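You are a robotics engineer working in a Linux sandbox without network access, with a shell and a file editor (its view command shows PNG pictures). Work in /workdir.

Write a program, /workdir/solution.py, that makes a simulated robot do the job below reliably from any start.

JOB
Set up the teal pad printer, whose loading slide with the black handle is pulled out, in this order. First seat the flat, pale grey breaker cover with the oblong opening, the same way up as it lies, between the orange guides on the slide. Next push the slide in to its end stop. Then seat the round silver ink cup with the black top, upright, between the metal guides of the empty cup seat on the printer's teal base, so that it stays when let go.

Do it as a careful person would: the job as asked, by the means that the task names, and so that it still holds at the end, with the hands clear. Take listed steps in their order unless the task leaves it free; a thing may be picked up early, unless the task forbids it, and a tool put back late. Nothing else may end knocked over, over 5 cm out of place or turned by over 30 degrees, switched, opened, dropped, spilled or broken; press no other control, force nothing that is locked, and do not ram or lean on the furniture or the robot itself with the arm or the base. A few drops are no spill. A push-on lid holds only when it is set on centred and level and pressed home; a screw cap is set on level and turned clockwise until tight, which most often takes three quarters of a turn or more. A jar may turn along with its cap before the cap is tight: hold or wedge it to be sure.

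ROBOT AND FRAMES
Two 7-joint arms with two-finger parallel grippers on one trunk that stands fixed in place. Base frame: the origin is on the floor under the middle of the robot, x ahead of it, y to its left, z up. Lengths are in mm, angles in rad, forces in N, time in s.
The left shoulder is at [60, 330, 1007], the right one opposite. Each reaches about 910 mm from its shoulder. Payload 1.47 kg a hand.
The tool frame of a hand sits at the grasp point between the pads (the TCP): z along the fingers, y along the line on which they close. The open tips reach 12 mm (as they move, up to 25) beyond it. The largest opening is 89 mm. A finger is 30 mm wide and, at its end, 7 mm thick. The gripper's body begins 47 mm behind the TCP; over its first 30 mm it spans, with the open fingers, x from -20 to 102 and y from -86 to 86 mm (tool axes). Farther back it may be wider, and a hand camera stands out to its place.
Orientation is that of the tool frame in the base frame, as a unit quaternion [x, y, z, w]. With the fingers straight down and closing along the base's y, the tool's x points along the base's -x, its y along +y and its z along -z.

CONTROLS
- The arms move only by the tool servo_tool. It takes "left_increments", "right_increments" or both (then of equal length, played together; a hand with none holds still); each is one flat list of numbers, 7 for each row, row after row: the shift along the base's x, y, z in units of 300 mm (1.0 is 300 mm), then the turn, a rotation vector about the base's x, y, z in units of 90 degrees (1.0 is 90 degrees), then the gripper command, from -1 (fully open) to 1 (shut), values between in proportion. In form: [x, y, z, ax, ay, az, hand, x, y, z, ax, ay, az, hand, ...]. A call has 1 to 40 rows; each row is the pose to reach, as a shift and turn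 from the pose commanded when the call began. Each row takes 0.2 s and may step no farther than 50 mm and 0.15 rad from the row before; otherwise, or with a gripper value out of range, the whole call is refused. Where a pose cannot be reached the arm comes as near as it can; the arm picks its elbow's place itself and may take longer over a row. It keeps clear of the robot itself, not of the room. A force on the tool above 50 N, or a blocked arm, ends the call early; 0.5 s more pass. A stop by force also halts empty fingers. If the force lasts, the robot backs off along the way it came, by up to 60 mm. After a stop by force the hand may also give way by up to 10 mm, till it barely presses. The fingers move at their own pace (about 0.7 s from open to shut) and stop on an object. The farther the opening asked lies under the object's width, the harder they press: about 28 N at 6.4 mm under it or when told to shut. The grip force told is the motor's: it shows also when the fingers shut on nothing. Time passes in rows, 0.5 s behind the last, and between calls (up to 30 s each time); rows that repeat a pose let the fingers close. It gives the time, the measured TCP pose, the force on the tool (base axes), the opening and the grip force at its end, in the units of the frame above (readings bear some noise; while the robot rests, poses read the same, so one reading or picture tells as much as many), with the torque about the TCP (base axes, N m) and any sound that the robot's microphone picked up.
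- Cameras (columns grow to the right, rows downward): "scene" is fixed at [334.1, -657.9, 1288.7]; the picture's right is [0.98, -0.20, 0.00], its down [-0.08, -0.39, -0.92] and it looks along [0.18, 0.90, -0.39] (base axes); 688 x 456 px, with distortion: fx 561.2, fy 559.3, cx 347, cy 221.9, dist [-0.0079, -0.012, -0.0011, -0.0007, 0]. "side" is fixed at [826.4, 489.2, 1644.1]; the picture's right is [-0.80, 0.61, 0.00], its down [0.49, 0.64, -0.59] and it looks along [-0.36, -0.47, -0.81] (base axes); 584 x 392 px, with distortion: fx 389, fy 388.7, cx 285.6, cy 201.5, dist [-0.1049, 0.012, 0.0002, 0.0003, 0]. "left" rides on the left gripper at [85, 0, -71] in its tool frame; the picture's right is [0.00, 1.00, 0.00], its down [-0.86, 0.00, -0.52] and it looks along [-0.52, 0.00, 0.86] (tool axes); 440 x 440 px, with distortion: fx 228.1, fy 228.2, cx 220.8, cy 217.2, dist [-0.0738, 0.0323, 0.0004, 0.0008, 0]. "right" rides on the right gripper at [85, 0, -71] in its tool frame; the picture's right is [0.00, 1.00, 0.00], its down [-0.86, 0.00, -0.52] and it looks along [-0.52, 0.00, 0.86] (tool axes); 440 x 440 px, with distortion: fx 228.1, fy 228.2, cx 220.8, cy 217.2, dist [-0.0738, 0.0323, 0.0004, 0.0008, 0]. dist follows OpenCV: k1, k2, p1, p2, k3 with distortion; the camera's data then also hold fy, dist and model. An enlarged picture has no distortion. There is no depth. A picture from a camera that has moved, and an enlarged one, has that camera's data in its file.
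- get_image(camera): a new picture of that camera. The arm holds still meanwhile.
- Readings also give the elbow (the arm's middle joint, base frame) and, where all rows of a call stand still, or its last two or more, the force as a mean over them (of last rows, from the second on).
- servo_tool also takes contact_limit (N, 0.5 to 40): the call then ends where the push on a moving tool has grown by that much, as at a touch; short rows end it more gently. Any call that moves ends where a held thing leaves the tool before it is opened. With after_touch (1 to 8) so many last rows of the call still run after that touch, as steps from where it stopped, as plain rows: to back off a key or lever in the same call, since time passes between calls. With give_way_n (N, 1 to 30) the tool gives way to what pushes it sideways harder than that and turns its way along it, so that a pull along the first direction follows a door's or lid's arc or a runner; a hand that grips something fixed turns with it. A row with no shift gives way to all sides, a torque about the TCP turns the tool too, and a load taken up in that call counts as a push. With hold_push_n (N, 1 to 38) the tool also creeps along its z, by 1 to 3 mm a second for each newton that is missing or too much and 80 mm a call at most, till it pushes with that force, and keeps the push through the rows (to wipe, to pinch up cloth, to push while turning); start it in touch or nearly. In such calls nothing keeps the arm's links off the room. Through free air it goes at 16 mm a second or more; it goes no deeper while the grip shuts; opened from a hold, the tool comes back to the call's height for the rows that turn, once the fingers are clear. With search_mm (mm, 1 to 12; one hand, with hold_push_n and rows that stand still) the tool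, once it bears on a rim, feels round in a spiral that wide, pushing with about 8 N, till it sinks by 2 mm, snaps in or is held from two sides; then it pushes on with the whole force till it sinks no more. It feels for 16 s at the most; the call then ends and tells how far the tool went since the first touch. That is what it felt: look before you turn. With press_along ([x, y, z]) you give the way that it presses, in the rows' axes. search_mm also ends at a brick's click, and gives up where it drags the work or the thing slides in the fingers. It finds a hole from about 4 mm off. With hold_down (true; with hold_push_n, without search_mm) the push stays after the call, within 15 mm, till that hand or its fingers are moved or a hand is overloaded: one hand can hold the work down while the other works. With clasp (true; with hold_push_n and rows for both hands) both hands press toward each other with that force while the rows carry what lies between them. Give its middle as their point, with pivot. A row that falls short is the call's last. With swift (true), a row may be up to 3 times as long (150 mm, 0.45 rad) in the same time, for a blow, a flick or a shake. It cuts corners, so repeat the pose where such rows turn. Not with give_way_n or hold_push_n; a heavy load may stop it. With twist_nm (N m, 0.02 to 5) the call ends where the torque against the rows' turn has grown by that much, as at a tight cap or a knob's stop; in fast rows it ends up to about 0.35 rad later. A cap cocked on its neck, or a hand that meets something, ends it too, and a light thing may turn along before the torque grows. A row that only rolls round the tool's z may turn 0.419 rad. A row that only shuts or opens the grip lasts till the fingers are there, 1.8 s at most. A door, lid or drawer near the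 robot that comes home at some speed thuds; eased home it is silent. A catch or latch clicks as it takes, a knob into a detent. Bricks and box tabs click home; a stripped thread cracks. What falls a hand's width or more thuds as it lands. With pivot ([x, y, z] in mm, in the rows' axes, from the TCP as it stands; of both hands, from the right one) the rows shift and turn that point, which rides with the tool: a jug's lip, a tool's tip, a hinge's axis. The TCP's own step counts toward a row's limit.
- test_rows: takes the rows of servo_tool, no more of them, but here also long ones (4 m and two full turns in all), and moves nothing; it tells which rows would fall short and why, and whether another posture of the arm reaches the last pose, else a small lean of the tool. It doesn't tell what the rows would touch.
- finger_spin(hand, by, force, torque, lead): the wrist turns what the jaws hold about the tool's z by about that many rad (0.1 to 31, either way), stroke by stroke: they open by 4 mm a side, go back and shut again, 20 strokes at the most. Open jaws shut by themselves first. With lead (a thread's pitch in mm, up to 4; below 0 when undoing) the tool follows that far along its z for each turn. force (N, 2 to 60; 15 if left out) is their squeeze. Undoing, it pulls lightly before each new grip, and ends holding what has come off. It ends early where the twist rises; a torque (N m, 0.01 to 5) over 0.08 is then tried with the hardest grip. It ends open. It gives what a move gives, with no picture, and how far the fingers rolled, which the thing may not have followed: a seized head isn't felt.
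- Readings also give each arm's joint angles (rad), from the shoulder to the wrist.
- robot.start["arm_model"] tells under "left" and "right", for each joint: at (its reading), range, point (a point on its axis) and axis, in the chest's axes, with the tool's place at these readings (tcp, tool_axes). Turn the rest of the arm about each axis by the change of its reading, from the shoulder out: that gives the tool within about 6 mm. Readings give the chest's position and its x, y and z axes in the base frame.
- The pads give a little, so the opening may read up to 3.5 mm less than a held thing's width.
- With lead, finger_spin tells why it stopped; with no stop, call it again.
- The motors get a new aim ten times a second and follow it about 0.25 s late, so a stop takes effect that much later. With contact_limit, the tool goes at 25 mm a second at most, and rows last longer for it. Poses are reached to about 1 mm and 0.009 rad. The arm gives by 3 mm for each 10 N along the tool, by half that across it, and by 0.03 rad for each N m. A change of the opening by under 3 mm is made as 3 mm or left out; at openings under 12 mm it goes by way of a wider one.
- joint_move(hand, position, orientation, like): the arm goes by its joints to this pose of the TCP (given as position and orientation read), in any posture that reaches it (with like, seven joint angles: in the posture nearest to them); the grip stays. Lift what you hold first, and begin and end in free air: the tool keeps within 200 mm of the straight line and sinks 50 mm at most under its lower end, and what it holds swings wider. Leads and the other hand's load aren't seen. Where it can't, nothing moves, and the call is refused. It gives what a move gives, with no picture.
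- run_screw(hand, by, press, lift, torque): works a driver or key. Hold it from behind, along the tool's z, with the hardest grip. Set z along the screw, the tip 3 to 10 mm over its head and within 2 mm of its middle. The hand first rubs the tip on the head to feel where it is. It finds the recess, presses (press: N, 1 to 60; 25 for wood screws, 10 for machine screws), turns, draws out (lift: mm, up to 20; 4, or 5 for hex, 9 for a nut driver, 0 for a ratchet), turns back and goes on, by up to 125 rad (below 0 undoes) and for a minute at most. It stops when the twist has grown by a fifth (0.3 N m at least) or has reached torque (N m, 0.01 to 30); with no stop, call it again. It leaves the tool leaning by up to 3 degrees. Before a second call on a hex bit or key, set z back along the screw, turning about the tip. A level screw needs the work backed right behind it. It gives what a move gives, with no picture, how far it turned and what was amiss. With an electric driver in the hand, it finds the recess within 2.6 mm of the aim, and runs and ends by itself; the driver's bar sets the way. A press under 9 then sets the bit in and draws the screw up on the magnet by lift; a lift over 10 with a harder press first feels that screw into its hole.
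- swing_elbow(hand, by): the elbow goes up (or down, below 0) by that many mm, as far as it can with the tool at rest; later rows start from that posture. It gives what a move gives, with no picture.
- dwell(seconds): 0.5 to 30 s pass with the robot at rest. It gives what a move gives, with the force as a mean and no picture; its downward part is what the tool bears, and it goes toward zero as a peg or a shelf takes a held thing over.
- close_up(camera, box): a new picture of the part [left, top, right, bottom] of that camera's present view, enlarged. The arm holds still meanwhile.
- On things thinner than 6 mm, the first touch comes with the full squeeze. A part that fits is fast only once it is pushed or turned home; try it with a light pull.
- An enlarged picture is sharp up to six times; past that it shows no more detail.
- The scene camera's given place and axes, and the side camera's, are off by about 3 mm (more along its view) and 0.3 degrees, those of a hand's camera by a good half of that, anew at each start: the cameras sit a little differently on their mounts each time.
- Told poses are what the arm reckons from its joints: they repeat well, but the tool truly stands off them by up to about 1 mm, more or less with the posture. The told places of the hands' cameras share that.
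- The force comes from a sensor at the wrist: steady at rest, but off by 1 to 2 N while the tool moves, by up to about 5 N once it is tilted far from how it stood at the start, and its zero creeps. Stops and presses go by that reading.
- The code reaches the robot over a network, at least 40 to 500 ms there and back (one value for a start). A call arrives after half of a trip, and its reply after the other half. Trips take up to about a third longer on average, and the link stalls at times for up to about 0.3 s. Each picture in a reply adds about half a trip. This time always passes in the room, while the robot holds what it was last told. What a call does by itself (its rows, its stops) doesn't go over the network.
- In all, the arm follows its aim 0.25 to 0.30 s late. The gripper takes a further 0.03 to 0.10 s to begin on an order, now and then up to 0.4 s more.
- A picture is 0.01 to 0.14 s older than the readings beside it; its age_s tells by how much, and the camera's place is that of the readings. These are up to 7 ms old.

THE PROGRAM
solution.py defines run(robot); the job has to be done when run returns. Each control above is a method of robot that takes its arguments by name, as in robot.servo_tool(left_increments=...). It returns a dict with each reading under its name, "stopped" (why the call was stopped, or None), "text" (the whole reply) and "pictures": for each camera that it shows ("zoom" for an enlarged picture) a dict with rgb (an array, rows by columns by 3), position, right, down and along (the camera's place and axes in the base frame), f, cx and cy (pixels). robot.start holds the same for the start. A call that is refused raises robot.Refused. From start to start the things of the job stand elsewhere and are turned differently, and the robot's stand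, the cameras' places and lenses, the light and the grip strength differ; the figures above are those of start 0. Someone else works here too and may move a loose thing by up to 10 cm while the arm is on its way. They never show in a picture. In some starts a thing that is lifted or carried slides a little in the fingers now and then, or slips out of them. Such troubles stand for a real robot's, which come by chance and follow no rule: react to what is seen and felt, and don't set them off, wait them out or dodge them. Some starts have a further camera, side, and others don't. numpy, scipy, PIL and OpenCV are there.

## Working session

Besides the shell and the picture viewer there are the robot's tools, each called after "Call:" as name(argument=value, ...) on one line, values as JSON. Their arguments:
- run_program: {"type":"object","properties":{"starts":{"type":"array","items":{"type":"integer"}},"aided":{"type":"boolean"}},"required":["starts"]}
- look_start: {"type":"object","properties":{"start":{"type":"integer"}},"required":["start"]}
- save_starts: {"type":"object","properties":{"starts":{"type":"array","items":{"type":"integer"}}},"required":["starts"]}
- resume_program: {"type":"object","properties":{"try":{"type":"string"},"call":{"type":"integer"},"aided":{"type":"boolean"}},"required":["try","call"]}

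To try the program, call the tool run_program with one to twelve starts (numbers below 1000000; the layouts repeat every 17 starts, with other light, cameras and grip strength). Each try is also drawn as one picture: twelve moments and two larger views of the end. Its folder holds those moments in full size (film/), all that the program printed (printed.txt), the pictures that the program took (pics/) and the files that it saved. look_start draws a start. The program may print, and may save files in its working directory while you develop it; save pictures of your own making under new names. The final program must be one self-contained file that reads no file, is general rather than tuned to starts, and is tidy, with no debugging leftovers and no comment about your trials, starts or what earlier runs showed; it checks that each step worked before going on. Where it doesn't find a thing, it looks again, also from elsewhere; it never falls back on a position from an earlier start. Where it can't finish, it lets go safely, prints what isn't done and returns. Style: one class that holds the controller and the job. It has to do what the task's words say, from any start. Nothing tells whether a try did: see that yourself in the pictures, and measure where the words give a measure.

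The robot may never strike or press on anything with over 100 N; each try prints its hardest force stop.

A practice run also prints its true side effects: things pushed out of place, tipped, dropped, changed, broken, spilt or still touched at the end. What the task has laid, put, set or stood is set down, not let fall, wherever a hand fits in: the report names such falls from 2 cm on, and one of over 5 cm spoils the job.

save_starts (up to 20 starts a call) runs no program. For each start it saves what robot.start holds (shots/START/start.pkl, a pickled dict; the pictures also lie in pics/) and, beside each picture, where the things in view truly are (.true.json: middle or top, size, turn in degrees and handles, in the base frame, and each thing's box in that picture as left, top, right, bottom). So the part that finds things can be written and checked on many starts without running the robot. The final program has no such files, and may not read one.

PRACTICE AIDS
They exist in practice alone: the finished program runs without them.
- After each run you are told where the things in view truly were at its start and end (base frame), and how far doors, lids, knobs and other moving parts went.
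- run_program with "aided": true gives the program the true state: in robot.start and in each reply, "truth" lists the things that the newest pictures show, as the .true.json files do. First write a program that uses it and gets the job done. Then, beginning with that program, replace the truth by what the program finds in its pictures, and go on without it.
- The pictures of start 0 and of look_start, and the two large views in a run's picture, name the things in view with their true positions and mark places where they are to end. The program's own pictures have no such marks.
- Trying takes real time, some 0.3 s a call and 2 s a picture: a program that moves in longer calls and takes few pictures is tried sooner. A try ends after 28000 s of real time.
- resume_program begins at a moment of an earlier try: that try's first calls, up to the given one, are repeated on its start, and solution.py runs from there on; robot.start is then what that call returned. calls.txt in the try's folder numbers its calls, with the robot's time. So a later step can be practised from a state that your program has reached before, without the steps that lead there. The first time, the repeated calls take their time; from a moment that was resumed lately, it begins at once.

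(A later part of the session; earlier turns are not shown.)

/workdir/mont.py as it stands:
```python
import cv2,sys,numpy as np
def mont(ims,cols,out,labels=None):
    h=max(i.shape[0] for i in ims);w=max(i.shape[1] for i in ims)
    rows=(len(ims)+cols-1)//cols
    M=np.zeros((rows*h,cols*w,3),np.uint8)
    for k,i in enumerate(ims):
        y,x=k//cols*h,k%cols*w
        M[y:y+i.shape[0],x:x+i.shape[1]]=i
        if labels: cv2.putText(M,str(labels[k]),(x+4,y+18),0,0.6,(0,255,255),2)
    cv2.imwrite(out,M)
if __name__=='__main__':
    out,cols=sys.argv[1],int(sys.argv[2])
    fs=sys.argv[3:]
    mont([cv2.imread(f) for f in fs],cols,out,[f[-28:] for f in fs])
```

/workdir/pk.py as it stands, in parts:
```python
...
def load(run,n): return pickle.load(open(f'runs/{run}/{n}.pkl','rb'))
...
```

Call:
run_program(starts=[0,1,2])

```text
start 0: the program ran to its end; ended at 163 s after 68 calls; force stops 0; side effects: none; picture: runs/009_start0/film.png
truly, at the start (base frame, mm): blank breaker cover middle [588.0, -148.0, 830.0], turned 98.0 degrees; pad printer fixture top [640.0, 44.0, 876.0], turned -90.0 degrees; pad printer loading slide middle [605.0, 44.0, 872.0], slid to 130.0 (shut 0.0, open 130.0); ink cup middle [519.0, 311.0, 848.0], turned 168.0 degrees; ink cup seat top [780.0, 250.0, 870.0], turned -90.0 degrees; pad printer power switch middle [675.0, -96.0, 905.0], turned to 0.0 degrees (shut 0.0, open 90.0); pad printer print button middle [681.0, -184.0, 905.0], slid to -0.0 (shut 0.0, open 2.0); pad printer printing pad middle [770.0, 80.0, 1000.0], slid to -0.0 (shut 0.0, open 70.0)
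truly, at the end (base frame, mm): blank breaker cover middle [771.0, 45.0, 886.0], turned 180.0 degrees; pad printer loading slide middle [735.0, 44.0, 872.0], slid to -0.0 (shut 0.0, open 130.0); ink cup middle [781.0, 250.0, 898.0], turned 168.0 degrees; ink cup seat top [780.0, 250.0, 870.0], turned -90.0 degrees; lens cloth middle [554.0, 548.0, 821.0], its own corners [[476.0, 611.0, 824.0], [491.0, 474.0, 821.0], [628.0, 486.0, 824.0], [613.0, 623.0, 821.0]], 100% lying open; pad printer print button middle [681.0, -184.0, 905.0], slid to -0.0 (shut 0.0, open 2.0)
truly, parts that move: pad printer loading slide slides from 0 (shut) to 130 (open) mm: 130 at the start, -0 to 130 on the way, -0 at the end; pad printer power switch turns from 0 (shut) to 90 (open) degrees: 0 at the start, 0 to 0 on the way, 0 at the end; pad printer print button slides from 0 (shut) to 2 (open) mm: -0 at the start, -0 to -0 on the way, -0 at the end; pad printer printing pad slides from 0 (shut) to 70 (open) mm: -0 at the start, -0 to -0 on the way, -0 at the end; thirty-two amp unmarked breaker handle turns from -18 (shut) to 18 (open) degrees: -18 at the start, -18 to -18 on the way, -18 at the end; hundred twenty-five amp unmarked breaker handle turns from -18 (shut) to 18 (open) degrees: -18 at the start, -18 to -18 on the way, -18 at the end; sixty-three amp breaker handle turns from -18 (shut) to 18 (open) degrees: -18 at the start, -18 to -18 on the way, -18 at the end
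F [0.2, 0.1, -0.1] J [0.5, -0.4, -0.5, 2.7, -0.7, 0.3, 0.6] e1296  
  #56 137.9s l n19 ( 519.0  310.5  858.5 | f  -0.1 t 30.0) err 0.6 0.002 4 w81.9 F [0.1, 0.2, -0.2] J [0.6, -0.0, -0.6, 2.7, -0.5, -0.0, 0.5] e1300  
  #57 look 13 left
survey [('ink cup', '( 518.1  310.8  820.5 |    0.0   0.0   0.0)', 0.1)] unknown: []  C[-] K[93] 0.0s
  #58 139.9s l n3 ( 519.0  310.9  858.7 | f  -0.4 t 30.0) err 0.4 0.006  w59.5 F [0.2, 0.4, 0.0] J [0.6, -0.0, -0.6, 2.7, -0.5, -0.0, 0.5] e1300  
  #59 141.6s l n5 ( 518.8  310.6  870.7 | f  -0.4 t 30.0) err 0.4 0.000 10 w59.5 F [0.0, 0.4, -2.3] J [0.6, -0.1, -0.6, 2.7, -0.5, 0.0, 0.5] e1303  
place ( 778.7  250.7  870.7 |    0.1   0.0  -0.0) True 1.2s
route left [('( 639.6  250.0  932.7 | f   0.0 t 30.0)', 22), ('( 779.6  250.3  932.7 | f   0.0 t 30.0)', 24)] 0.4s
  #60 145.8s l n9 ( 639.8  249.9  932.6 | f   0.1 t 29.8) err 0.3 0.008  w59.5 F [0.3, 0.4, -2.0] J [0.7, 0.2, -0.6, 2.2, 0.1, 0.3, 0.1] e1286  
  #61 148.1s l n8 ( 779.3  250.3  931.9 | f   0.1 t 30.2) err 0.9 0.003  w59.5 F [0.0, 0.2, -2.0] J [0.4, 0.6, -0.4, 1.6, 0.3, 0.5, -0.0] e1219  
  #62 look 14 left
load ( 778.5  249.5  894.1 |    0.2   0.3  -0.4) in tool [-19.7   0.7  32.3]  K[86]
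nest True ( 779.2  249.8  870.7 |   -0.1   0.0   0.0)  S[100]
place ( 779.2  249.8  870.7 |   -0.1   0.0   0.0) True 1.3s
  #63 150.8s l n2 ( 779.7  250.7  926.8 | f  -0.4 t 30.3) err 0.5 0.006  w59.5 F [0.0, 0.2, -2.0] J [0.4, 0.6, -0.4, 1.6, 0.3, 0.5, -0.1] e1216  
  #64 153.6s l n12 ( 780.5  250.0  908.9 | f  -0.4 t 30.6) err 8.4 0.003 4 w59.5 F [-0.1, 0.1, -1.5] J [0.4, 0.6, -0.4, 1.6, 0.3, 0.4, -0.1] e1212 stopped in row 11 (left hand): the force on the tool changed by as much as was asked; the commanded pose now lies on the row's lin 
  #65 155.1s l n3 ( 780.1  250.2  908.8 | f  -0.4 t 30.6) err 0.5 0.000  w70.0 F [-0.1, 0.1, -0.1] J [0.4, 0.6, -0.4, 1.6, 0.3, 0.4, -0.1] e1212  
  #66 158.2s l n12 ( 748.4  249.9  962.2 | f  -0.4 t 30.6) err 0.2 0.002  w70.0 F [0.0, 0.2, -0.2] J [0.5, 0.5, -0.4, 1.7, 0.2, 0.5, -0.0] e1246  
  #67 look 15 left
survey [('ink cup', '( 780.0  249.5  869.9 |   -0.3   0.0   0.0)', 0.2)] unknown: ['breaker cover']  C[39 - 0 - 16 - 0 11 -] K[86] 1.2s
nest True ( 778.7  249.6  870.8 |    0.1   0.0   0.0)  S[100]
route left [('( 380.0  360.0 1130.0 | f  -0.0 t 25.0)', 26)] 0.0s
  #68 163.0s l n12 ( 380.4  360.2 1130.0 | f   0.1 t 25.2) err 0.4 0.004  w70.0 F [0.0, -0.1, -0.3] J [0.5, -1.0, -0.3, 2.4, -0.4, 1.2, 0.2] e1217  
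The printer is set up.

start 1: the program ran to its end; ended at 194 s after 79 calls; force stops 0; side effects: none; picture: runs/009_start1/film.png
truly, at the start (base frame, mm): blank breaker cover middle [636.0, -225.0, 830.0], turned -17.0 degrees; pad printer fixture top [690.0, 94.0, 876.0], turned -90.0 degrees; pad printer loading slide middle [655.0, 94.0, 872.0], slid to 130.0 (shut 0.0, open 130.0); ink cup middle [574.0, 378.0, 848.0], turned 154.0 degrees; ink cup seat top [830.0, 300.0, 870.0], turned -90.0 degrees; pad printer power switch middle [725.0, -46.0, 905.0], turned to 0.0 degrees (shut 0.0, open 90.0); pad printer print button middle [731.0, -134.0, 905.0], slid to -0.0 (shut 0.0, open 2.0)
truly, at the end (base frame, mm): blank breaker cover middle [823.0, 93.0, 886.0], turned 0.0 degrees; pad printer fixture top [820.0, 94.0, 876.0], turned -90.0 degrees; pad printer loading slide middle [785.0, 94.0, 872.0], slid to -0.0 (shut 0.0, open 130.0); ink cup middle [832.0, 300.0, 898.0], turned 154.0 degrees; ink cup seat top [830.0, 300.0, 870.0], turned -90.0 degrees; lens cloth middle [604.0, 598.0, 821.0], its own corners [[526.0, 661.0, 824.0], [541.0, 524.0, 821.0], [678.0, 536.0, 824.0], [663.0, 673.0, 821.0]], 100% lying open
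truly, parts that move: pad printer loading slide slides from 0 (shut) to 130 (open) mm: 130 at the start, -0 to 130 on the way, -0 at the end; pad printer power switch turns from 0 (shut) to 90 (open) degrees: 0 at the start, 0 to 0 on the way, 0 at the end; pad printer print button slides from 0 (shut) to 2 (open) mm: -0 at the start, -0 to -0 on the way, -0 at the end; pad printer printing pad slides from 0 (shut) to 70 (open) mm: -0 at the start, -0 to -0 on the way, -0 at the end; thirty-two amp unmarked breaker handle turns from -18 (shut) to 18 (open) degrees: -18 at the start, -18 to -18 on the way, -18 at the end; hundred twenty-five amp unmarked breaker handle turns from -18 (shut) to 18 (open) degrees: -18 at the start, -18 to -18 on the way, -18 at the end; laser marker mark button slides from 0 (shut) to 2 (open) mm: -0 at the start, -0 to -0 on the way, -0 at the end; sixty-three amp breaker handle turns from -18 (shut) to 18 (open) degrees: -18 at the start, -18 to -18 on the way, -18 at the end
1.5 F [0.1, 0.1, -0.1] J [0.4, -0.2, -0.6, 2.6, -0.1, 0.2, -0.0] e1303  
  #67 167.6s l n19 ( 572.3  377.9  853.1 | f  -0.0 t 30.1) err 0.4 0.003 4 w81.5 F [0.3, 0.1, 0.2] J [0.5, 0.2, -0.5, 2.4, 1.0, 0.1, -0.9] e1288  
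  #68 look 16 left
survey [('ink cup', '( 571.8  378.4  815.6 |   -0.0   0.0   0.0)', 0.3)] unknown: []  C[-] K[98] 0.0s
  #69 169.8s l n3 ( 572.2  377.7  853.1 | f  -0.0 t 30.1) err 0.2 0.000  w59.3 F [0.8, 0.3, 0.2] J [0.5, 0.2, -0.5, 2.4, 1.0, 0.1, -0.9] e1288  
  #70 171.6s l n5 ( 572.2  378.1  865.3 | f  -0.0 t 30.1) err 0.4 0.000 10 w59.3 F [0.2, 0.4, -1.9] J [0.6, 0.1, -0.6, 2.4, 0.8, 0.1, -0.8] e1291  
place ( 828.9  300.2  865.1 |   -0.1   0.0  -0.0) True 1.2s
route left [('( 689.4  299.9  926.6 | f  -0.2 t 30.1)', 23), ('( 829.4  299.6  926.6 | f  -0.2 t 30.1)', 24)] 0.5s
  #71 175.8s l n9 ( 689.4  299.3  926.7 | f  -0.0 t 30.1) err 0.6 0.002  w59.3 F [0.1, 0.1, -2.3] J [0.7, 0.4, -0.7, 2.0, 0.5, 0.4, -0.3] e1264  
  #72 178.2s l n8 ( 829.1  299.9  926.5 | f  -0.6 t 30.3) err 0.4 0.010  w59.3 F [0.3, 0.0, -2.0] J [0.4, 0.8, -0.6, 1.2, 0.6, 0.7, -0.3] e1168  
  #73 look 17 left
load ( 828.3  300.4  889.4 |   -0.6   1.0  -0.2) in tool [-19.4  -0.8  31.6]  K[85]
nest True ( 828.7  301.0  865.2 |   -0.2   0.0  -0.0)  S[100]
place ( 828.7  301.0  865.2 |   -0.2   0.0  -0.0) True 1.2s
  #74 181.1s l n3 ( 828.5  300.3  920.3 | f   0.0 t 31.1) err 0.3 0.006  w59.3 F [0.4, -0.1, -2.1] J [0.4, 0.8, -0.6, 1.3, 0.6, 0.6, -0.3] e1169  
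  #75 183.9s l n12 ( 829.6  300.3  902.9 | f   0.0 t 31.0) err 8.7 0.008 4 w59.3 F [0.7, 0.1, -0.1] J [0.4, 0.9, -0.6, 1.3, 0.6, 0.6, -0.3] e1163 stopped in row 10 (left hand): the force on the tool changed by as much as was asked; the commanded pose now lies on the row's lin 
  #76 185.5s l n3 ( 829.5  300.3  902.9 | f   0.0 t 31.4) err 0.1 0.009  w69.5 F [0.2, 0.0, 0.0] J [0.4, 0.9, -0.6, 1.3, 0.6, 0.6, -0.3] e1164  
  #77 188.7s l n12 ( 796.8  300.1  955.6 | f   0.0 t 31.5) err 0.6 0.001  w69.5 F [0.4, 0.1, -0.1] J [0.5, 0.7, -0.6, 1.5, 0.6, 0.6, -0.3] e1208  
  #78 look 18 left
survey [('ink cup', '( 830.0  301.1  864.8 |    0.0   0.0   0.0)', 0.3)] unknown: ['breaker cover']  C[50 57 - 19 14 21 56 - 0] K[95] 1.3s
nest True ( 828.4  300.6  865.4 |   -0.1   0.0  -0.0)  S[100]
route left [('( 380.0  360.0 1130.0 | f  -0.0 t 25.0)', 25)] 0.1s
  #79 193.7s l n13 ( 380.1  360.7 1130.0 | f  -0.4 t 24.8) err 0.7 0.009  w69.5 F [0.6, 0.2, -0.2] J [0.6, -1.0, -0.4, 2.4, -0.5, 1.3, 0.3] e1207  
The printer is set up.

start 2: the program ran to its end; ended at 33 s after 8 calls; force stops 0; side effects: none; picture: runs/009_start2/film.png
truly, at the start (base frame, mm): blank breaker cover middle [574.0, -308.0, 830.0], turned 14.0 degrees; pad printer fixture top [640.0, -6.0, 876.0], turned -90.0 degrees; pad printer loading slide middle [605.0, -6.0, 872.0], slid to 130.0 (shut 0.0, open 130.0); ink cup middle [483.0, -82.0, 848.0], turned -92.0 degrees; ink cup seat top [780.0, 200.0, 870.0], turned -90.0 degrees; pad printer power switch middle [675.0, -146.0, 905.0], turned to 0.0 degrees (shut 0.0, open 90.0); pad printer print button middle [681.0, -234.0, 905.0], slid to -0.0 (shut 0.0, open 2.0); pad printer printing pad middle [770.0, 30.0, 1000.0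], slid to -0.0 (shut 0.0, open 70.0)
truly, at the end (base frame, mm): blank breaker cover middle [574.0, -308.0, 830.0], turned 14.0 degrees; pad printer fixture top [640.0, -6.0, 876.0], turned -90.0 degrees; pad printer loading slide middle [605.0, -6.0, 872.0], slid to 130.0 (shut 0.0, open 130.0); ink cup middle [483.0, -82.0, 848.0], turned -92.0 degrees; ink cup seat top [780.0, 200.0, 870.0], turned -90.0 degrees; lens cloth middle [554.0, 498.0, 821.0], its own corners [[476.0, 561.0, 824.0], [491.0, 424.0, 821.0], [628.0, 436.0, 824.0], [613.0, 573.0, 821.0]], 100% lying open; pad printer print button middle [681.0, -234.0, 905.0], slid to -0.0 (shut 0.0, open 2.0); pad printer power switch middle [675.0, -146.0, 905.0], turned to 0.0 degrees (shut 0.0, open 90.0); thirty-two amp unmarked breaker handle middle [741.0, 313.0, 893.0], turned to -18.0 degrees (shut -18.0, open 18.0); hundred twenty-five amp unmarked breaker handle middle [741.0, 423.0, 893.0], turned to -18.0 degrees (shut -18.0, open 18.0)
truly, parts that move: pad printer loading slide slides from 0 (shut) to 130 (open) mm: 130 at the start, 130 to 130 on the way, 130 at the end; pad printer power switch turns from 0 (shut) to 90 (open) degrees: 0 at the start, 0 to 0 on the way, 0 at the end; pad printer print button slides from 0 (shut) to 2 (open) mm: -0 at the start, -0 to -0 on the way, -0 at the end; pad printer printing pad slides from 0 (shut) to 70 (open) mm: -0 at the start, -0 to -0 on the way, -0 at the end; thirty-two amp unmarked breaker handle turns from -18 (shut) to 18 (open) degrees: -18 at the start, -18 to -18 on the way, -18 at the end; hundred twenty-five amp unmarked breaker handle turns from -18 (shut) to 18 (open) degrees: -18 at the start, -18 to -18 on the way, -18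 at the end
  #1   4.9s r n21 ( 367.4 -302.9 1133.9 | f  60.1 t 16.5) err 0.2 0.004  w88.8 F [0.3, 0.3, -0.1] J [0.5, -0.8, -0.4, 2.2, -0.0, 1.5, -0.8] e1255  
  #2   7.9s r n11 ( 380.3 -359.9 1130.3 | f   0.1 t 25.4) err 0.4 0.008  w88.8 F [0.4, 0.2, 0.2] J [0.1, -0.9, -0.1, 2.4, -0.1, 1.2, 0.0] e1232  
  #3  12.9s l n21 ( 398.7   94.0 1120.9 | f -67.5 t 22.0) err 0.5 0.003  w88.8 F [0.1, 0.2, -0.2] J [0.8, -0.5, -0.3, 2.2, 0.1, 1.1, -0.6] e1290  
  #4  16.3s l n13 ( 419.4   59.2 1109.7 | f   0.2 t 34.9) err 1.0 0.004  w88.8 F [-1.1, -0.2, -0.6] J [0.3, -0.5, 0.4, 2.3, -0.3, 0.9, 0.9] e1290  
  #5 look 1 left
survey [('breaker cover', '( 754.5  315.7  857.6 |   88.0   0.0   0.0)', 0.7), ('ink cup', '( 482.3  -81.8  821.2 |   -0.0   0.0   0.0)', 0.4)] unknown: []  G[87 87 43 43 44 41 38 89] C[63 58 38 - 27 28 12 -] K[96 36 14 17 15 17 21 8] 1.5s
route left [('( 570.7   65.3  987.9 | f  -0.5 t 40.0)', 76)] 0.0s
  #6  24.0s l n6 ( 571.1   65.5  988.1 | f  -0.9 t 39.9) err 0.5 0.008  w88.8 F [-1.4, -0.4, -0.8] J [0.1, 0.0, 0.4, 2.2, -0.8, 0.4, 1.2] e1297  
  #7 look 2 left
nest True ( 640.0   -3.9  877.3 |   -0.1   0.0   0.0)  G[86]
survey [('breaker cover', '( 753.1  317.5  859.6 |   87.7   0.0   0.0)', 0.4)] unknown: []  C[70 - - 30 8 - 15 20 7] K[-] 1.2s
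Trying to seat the breaker cover: no hand fits round the breaker cover
Trying to seat the breaker cover: no hand fits round the breaker cover
Trying to seat the breaker cover: no hand fits round the breaker cover
Trying to seat the breaker cover: no hand fits round the breaker cover
Trying to seat the breaker cover: no hand fits round the breaker cover
Trying to seat the breaker cover: no hand fits round the breaker cover
Trying to seat the breaker cover: no hand fits round the breaker cover
Trying to seat the breaker cover: no hand fits round the breaker cover
route left [('( 380.0  360.0 1130.0 | f  -0.0 t 25.0)', 77)] 0.0s
  #8  32.5s l n11 ( 380.1  360.1 1129.9 | f  -0.1 t 25.1) err 0.2 0.005  w88.8 F [-0.7, -0.5, -0.5] J [0.2, -0.9, -0.2, 2.4, -0.2, 1.2, 0.1] e1228  
Not done: seat the breaker cover; push the slide in; seat the ink cup
```

```bash
cd /workdir; cat > lk.py <<'E'
"""python3 lk.py RUN out cols k n1 n2 ... : looks with overlays of what was believed AFTER the look"""
import sys,pickle,glob,cv2,numpy as np
from mont import mont
run,out,cols,k=sys.argv[1],sys.argv[2],int(sys.argv[3]),float(sys.argv[4])
ns=sys.argv[5:] or [f[-6:-4] for f in sorted(glob.glob(f'runs/{run}/look*.pkl'))]
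ims=[cv2.resize(np.ascontiguousarray(pickle.load(open(f'runs/{run}/look{int(n):02d}.pkl','rb'))[0]['rgb'][:,:,::-1]),None,fx=k,fy=k,interpolation=cv2.INTER_CUBIC) for n in ns]
mont(ims,cols,out,ns)
E
python3 lk.py 009_start2 v/a.png 2 1.8; python3 lk.py 009_start1 v/b.png 6 0.7; head -75 runs/009_start1/printed.txt | cut -c1-200 | sed 's/  */ /g' | tail -68
```

```text
 #6 24.3s l n8 ( 618.5 165.9 982.7 | f -0.4 t 39.6) err 1.3 0.007 w88.7 F [0.4, 0.1, 0.3] J [-0.3, 0.1, 0.6, 2.2, -0.7, 0.3, 0.9] e1297 
 #7 look 2 left
nest True ( 688.5 94.5 871.1 | -0.1 0.0 -0.0) G[91]
survey [('ink cup', '( 572.8 380.0 814.3 | -0.0 0.0 0.0)', 0.2)] unknown: [] C[-] K[100] 0.0s
grip 136 right ( -0.0 0.0 21.1 | f 90.0 t 0.0) ( 634.3 -225.0 836.0 | f 72.9 t 0.0) 0.9s
route left [('( 380.0 360.0 1130.0 | f -0.0 t 25.0)', 77)] 0.1s
 #8 28.4s l n10 ( 380.0 358.5 1129.6 | f -0.2 t 25.4) err 1.6 0.010 w88.7 F [0.6, 0.1, 0.2] J [-0.1, -0.9, -0.0, 2.4, 0.0, 1.2, -0.1] e1233 
route right [('( 634.3 -225.0 906.0 | f 72.9 t 0.0)', 54)] 0.0s
 #9 32.6s r n16 ( 633.8 -224.7 906.0 | f 72.8 t 0.3) err 0.6 0.007 w88.7 F [-0.1, 0.2, 0.0] J [0.1, 0.4, 0.1, 1.6, -0.1, 1.1, -1.0] e1250 
 #10 look 3 right
survey [('breaker cover', '( 636.3 -225.1 818.0 | 163.3 0.0 0.0)', 0.3)] unknown: [] C[100] K[-] 0.0s
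grip 124 right ( -0.0 0.0 21.1 | f 90.0 t 0.0) ( 636.3 -225.1 839.1 | f 73.3 t 0.0) 0.7s
 #11 34.9s r n2 ( 635.8 -225.4 908.8 | f 73.2 t 0.3) err 0.6 0.005 w88.7 F [-0.2, 0.1, -0.1] J [0.1, 0.4, 0.1, 1.6, -0.1, 1.1, -1.1] e1249 
 #12 39.5s r n19 ( 636.7 -225.6 839.3 | f 73.2 t 0.3) err 0.7 0.005 4 w88.7 F [-0.1, 0.0, 0.1] J [0.1, 0.5, 0.1, 1.7, -0.1, 0.9, -1.0] e1233 
 #13 look 4 right
survey [('breaker cover', '( 636.4 -225.5 817.8 | 163.2 0.0 0.0)', 0.1)] unknown: [] C[100] K[-] 0.0s
 #14 41.6s r n3 ( 636.8 -225.1 840.0 | f 73.2 t 0.3) err 0.9 0.006 w74.9 F [0.1, 0.4, 1.6] J [0.1, 0.5, 0.1, 1.7, -0.1, 0.9, -1.0] e1233 
 #15 43.5s r n5 ( 636.8 -225.0 851.6 | f 73.2 t 0.4) err 0.4 0.004 10 w74.9 F [-0.1, 0.2, -0.7] J [0.1, 0.5, 0.1, 1.7, -0.1, 0.9, -1.0] e1237 
place ( 577.9 -205.3 815.1 | 179.9 -0.0 0.0) False 0.2s
route right [('( 578.2 -205.3 848.6 | f 89.8 t 0.3)', 22)] 0.1s
 #16 45.6s r n5 ( 578.1 -205.6 848.2 | f 89.8 t 0.5) err 0.5 0.004 w74.9 F [-0.1, 0.3, -0.2] J [0.0, 0.4, 0.2, 1.9, -0.1, 0.9, -1.3] e1262 
 #17 look 5 right
load ( 579.3 -205.8 826.3 | -179.9 -0.2 -0.0) in tool [-0.1 1.3 21.9] C[100]
place ( 577.9 -205.3 815.1 | 179.9 -0.0 0.0) False 0.3s
 #18 47.4s r n2 ( 577.0 -204.3 849.0 | f 89.8 t 0.6) err 0.9 0.008 w74.9 F [0.1, 0.0, -0.8] J [0.0, 0.4, 0.2, 2.0, -0.1, 0.9, -1.3] e1263 
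 #19 49.4s r n10 ( 576.7 -205.3 839.8 | f 90.2 t 0.2) err 10.8 0.009 4 w74.9 F [-0.8, -0.4, 1.2] J [0.0, 0.4, 0.2, 2.0, -0.1, 0.8, -1.3] e1262 stopped in row 7 (right hand): the force on the tool
 #20 51.0s r n3 ( 576.7 -205.2 839.8 | f 89.6 t 0.2) err 0.1 0.010 w85.1 F [0.1, 0.0, 0.0] J [0.0, 0.4, 0.2, 2.0, -0.1, 0.8, -1.3] e1262 
 #21 53.0s r n6 ( 576.8 -205.0 867.9 | f 89.6 t 0.3) err 0.2 0.002 w85.1 F [0.0, 0.1, 0.0] J [0.0, 0.3, 0.2, 1.9, -0.1, 0.9, -1.3] e1268 
 #22 look 6 right
survey [('breaker cover', '( 577.9 -205.7 817.7 | -179.8 0.0 0.0)', 0.2)] unknown: [] C[100] K[-] 0.0s
grip 111 left ( -0.0 -8.8 26.2 | f 90.0 t 30.0) ( 577.8 -196.9 844.0 | f -89.8 t 30.0) 0.9s
route right [('( 380.0 -360.0 1130.0 | f -0.0 t 25.0)', 17)] 0.0s
 #23 58.6s r n18 ( 379.8 -360.2 1130.1 | f -0.1 t 25.0) err 0.3 0.003 w85.1 F [0.2, 0.2, -0.2] J [-0.3, -0.9, 0.1, 2.4, 0.2, 1.2, -0.3] e1233 
route left [('( 577.7 -161.9 904.6 | f -89.8 t 30.0)', 50)] 0.1s
 #24 63.0s l n17 ( 577.2 -162.2 904.7 | f -89.8 t 29.9) err 0.6 0.004 w88.7 F [0.1, 0.2, -0.2] J [0.5, 0.7, 0.2, 1.4, 0.4, 0.8, -1.1] e1198 
 #25 look 7 left
survey [('breaker cover', '( 577.0 -204.4 816.0 | 180.0 0.0 0.0)', 0.5)] unknown: [] C[100] K[-] 0.0s
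grip 98 left ( -0.0 -8.8 26.2 | f 90.0 t 30.0) ( 577.0 -195.6 842.2 | f -90.0 t 30.0) 1.1s
 #26 65.6s l n2 ( 577.1 -160.6 902.5 | f -89.9 t 30.2) err 0.3 0.006 w88.7 F [-0.1, 0.2, -0.2] J [0.5, 0.7, 0.2, 1.4, 0.4, 0.8, -1.2] e1200 
 #27 70.2s l n19 ( 577.8 -195.6 842.9 | f -90.3 t 29.9) err 1.0 0.005 4 w88.7 F [0.0, 0.2, -0.1] J [0.5, 0.9, 0.2, 1.3, 0.3, 0.7, -1.1] e1159 
 #28 look 8 left
survey [('breaker cover', '( 577.4 -204.4 815.7 | 179.9 0.0 0.0)', 0.2)] unknown: [] C[84] K[-] 0.0s
 #29 72.1s l n3 ( 577.6 -195.5 842.4 | f -90.4 t 29.9) err 0.5 0.001 w75.2 F [0.2, 0.2, -0.4] J [0.5, 0.9, 0.2, 1.3, 0.3, 0.7, -1.1] e1159 
 #30 73.9s l n5 ( 577.1 -195.4 854.1 | f -90.3 t 29.9) err 0.6 0.001 10 w75.2 F [0.0, 0.1, -1.3] J [0.5, 0.8, 0.2, 1.3, 0.3, 0.7, -1.1] e1164 
place ( 688.5 94.5 871.1 | 179.9 -0.0 0.0) True 0.3s
route left [('( 577.3 -125.4 947.3 | f -90.3 t 29.9)', 22), ('( 629.1 133.4 947.3 | f -90.3 t 29.9)', 25), ('( 689.1 133.2 922.3 | f -90.3 t 29.9)', 11)] 3.1s
 #31 79.2s l n7 ( 577.7 -141.3 926.2 | f -90.2 t 29.9) err 26.4 0.002 w0.0 F [0.2, 0.0, -0.1] J [0.4, 0.6, 0.3, 1.4, 0.4, 0.8, -1.2] e1213 stopped in row 5 (left hand): the held thing left the too
 #32 81.2s l n6 ( 577.4 -141.5 996.1 | f -90.2 t 29.9) err 0.4 0.000 w0.0 F [0.0, -0.2, -0.4] J [0.4, 0.6, 0.3, 1.3, 0.3, 1.0, -1.1] e1224 
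 #33 83.2s l n3 ( 577.3 -141.5 996.2 | f -90.2 t 29.9) err 0.1 0.000 w88.7 F [0.0, 0.1, -0.5] J [0.4, 0.6, 0.3, 1.3, 0.3, 1.0, -1.1] e1224 
Trying to seat the breaker cover: the breaker cover slipped out of the fingers
 #34 look 9 left
survey [('breaker cover', '( 576.1 -176.7 816.1 | -2.9 0.0 0.0)', 0.3)] unknown: [] C[100 42 100 17 - - 8 19] K[-] 1.2s
grip 103 left ( -0.0 -8.8 26.2 | f 90.0 t 30.0) ( 576.5 -167.9 842.4 | f -92.9 t 30.0) 1.2s
route left [('( 578.3 -133.0 903.0 | f -92.9 t 30.0)', 50)] 0.0s
 #35 87.6s l n4 ( 579.0 -132.9 902.4 | f -92.8 t 29.7) err 0.9 0.005 w88.7 F [0.0, -0.1, -0.3] J [0.4, 0.7, 0.3, 1.5, 0.4, 0.8, -1.2] e1207 
 #36 look 10 left
survey [('breaker cover', '( 576.1 -176.6 816.0 | -2.9 0.0 0.0)', 0.1)] unknown: [] C[100] K[-] 0.0s
grip 98 left ( -0.0 -8.8 26.2 | f 90.0 t 30.0) ( 576.6 -167.8 842.2 | f -92.9 t 30.0) 1.2s
 #37 90.3s l n2 ( 578.0 -132.6 903.0 | f -92.7 t 30.2) err 0.5 0.007 w88.7 F [0.2, 0.0, -0.3] J [0.4, 0.7, 0.3, 1.5, 0.4, 0.8, -1.2] e1208 
 #38 94.8s l n19 ( 576.9 -167.7 842.5 | f -93.2 t 30.2) err 0.5 0.007 4 w88.7 F [0.2, 0.2, -0.1] J [0.5, 0.8, 0.3, 1.4, 0.3, 0.7, -1.2] e1171 
 #39 look 11 left
survey [('breaker cover', '( 576.3 -176.4 815.7 | -3.0 0.0 0.0)', 0.4)] unknown: [] C[84] K[-] 0.0s
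 #40 97.0s l n3 ( 576.7 -167.6 842.6 | f -93.3 t 30.2) err 0.2 0.003 w75.2 F [0.1, 0.4, -0.1] J [0.5, 0.8, 0.3, 1.4, 0.3, 0.7, -1.2] e1171 
 #41 98.7s l n5 ( 576.9 -168.2 854.5 | f -93.2 t 30.1) err 0.6 0.002 10 w75.2 F [-0.2, -0.1, -1.1] J [0.5, 0.8, 0.3, 1.4, 0.3, 0.7, -1.2] e1174 
place ( 688.5 94.5 871.1 | -0.1 0.0 -0.0) True 0.3s
route left [('( 577.1 -98.2 946.9 | f -90.4 t 30.2)', 22), ('( 628.8 133.3 946.9 | f -90.4 t 30.2)', 25), ('( 688.8 133.2 921.9 | f -90.4 t 30.2)', 11)] 2.9s
 #42 104.1s l n7 ( 576.4 -97.6 946.8 | f -90.5 t 30.0) err 0.9 0.004 w75.2 F [0.1, 0.0, -1.0] J [0.3, 0.5, 0.3, 1.6, 0.4, 0.8, -1.2] e1236 
 #43 107.5s l n13 ( 629.0 132.5 946.8 | f -90.5 t 30.0) err 0.8 0.004 w75.2 F [0.1, -0.1, -0.9] J [-0.0, 0.4, 0.2, 1.7, 0.5, 1.0, -1.7] e1255 
```

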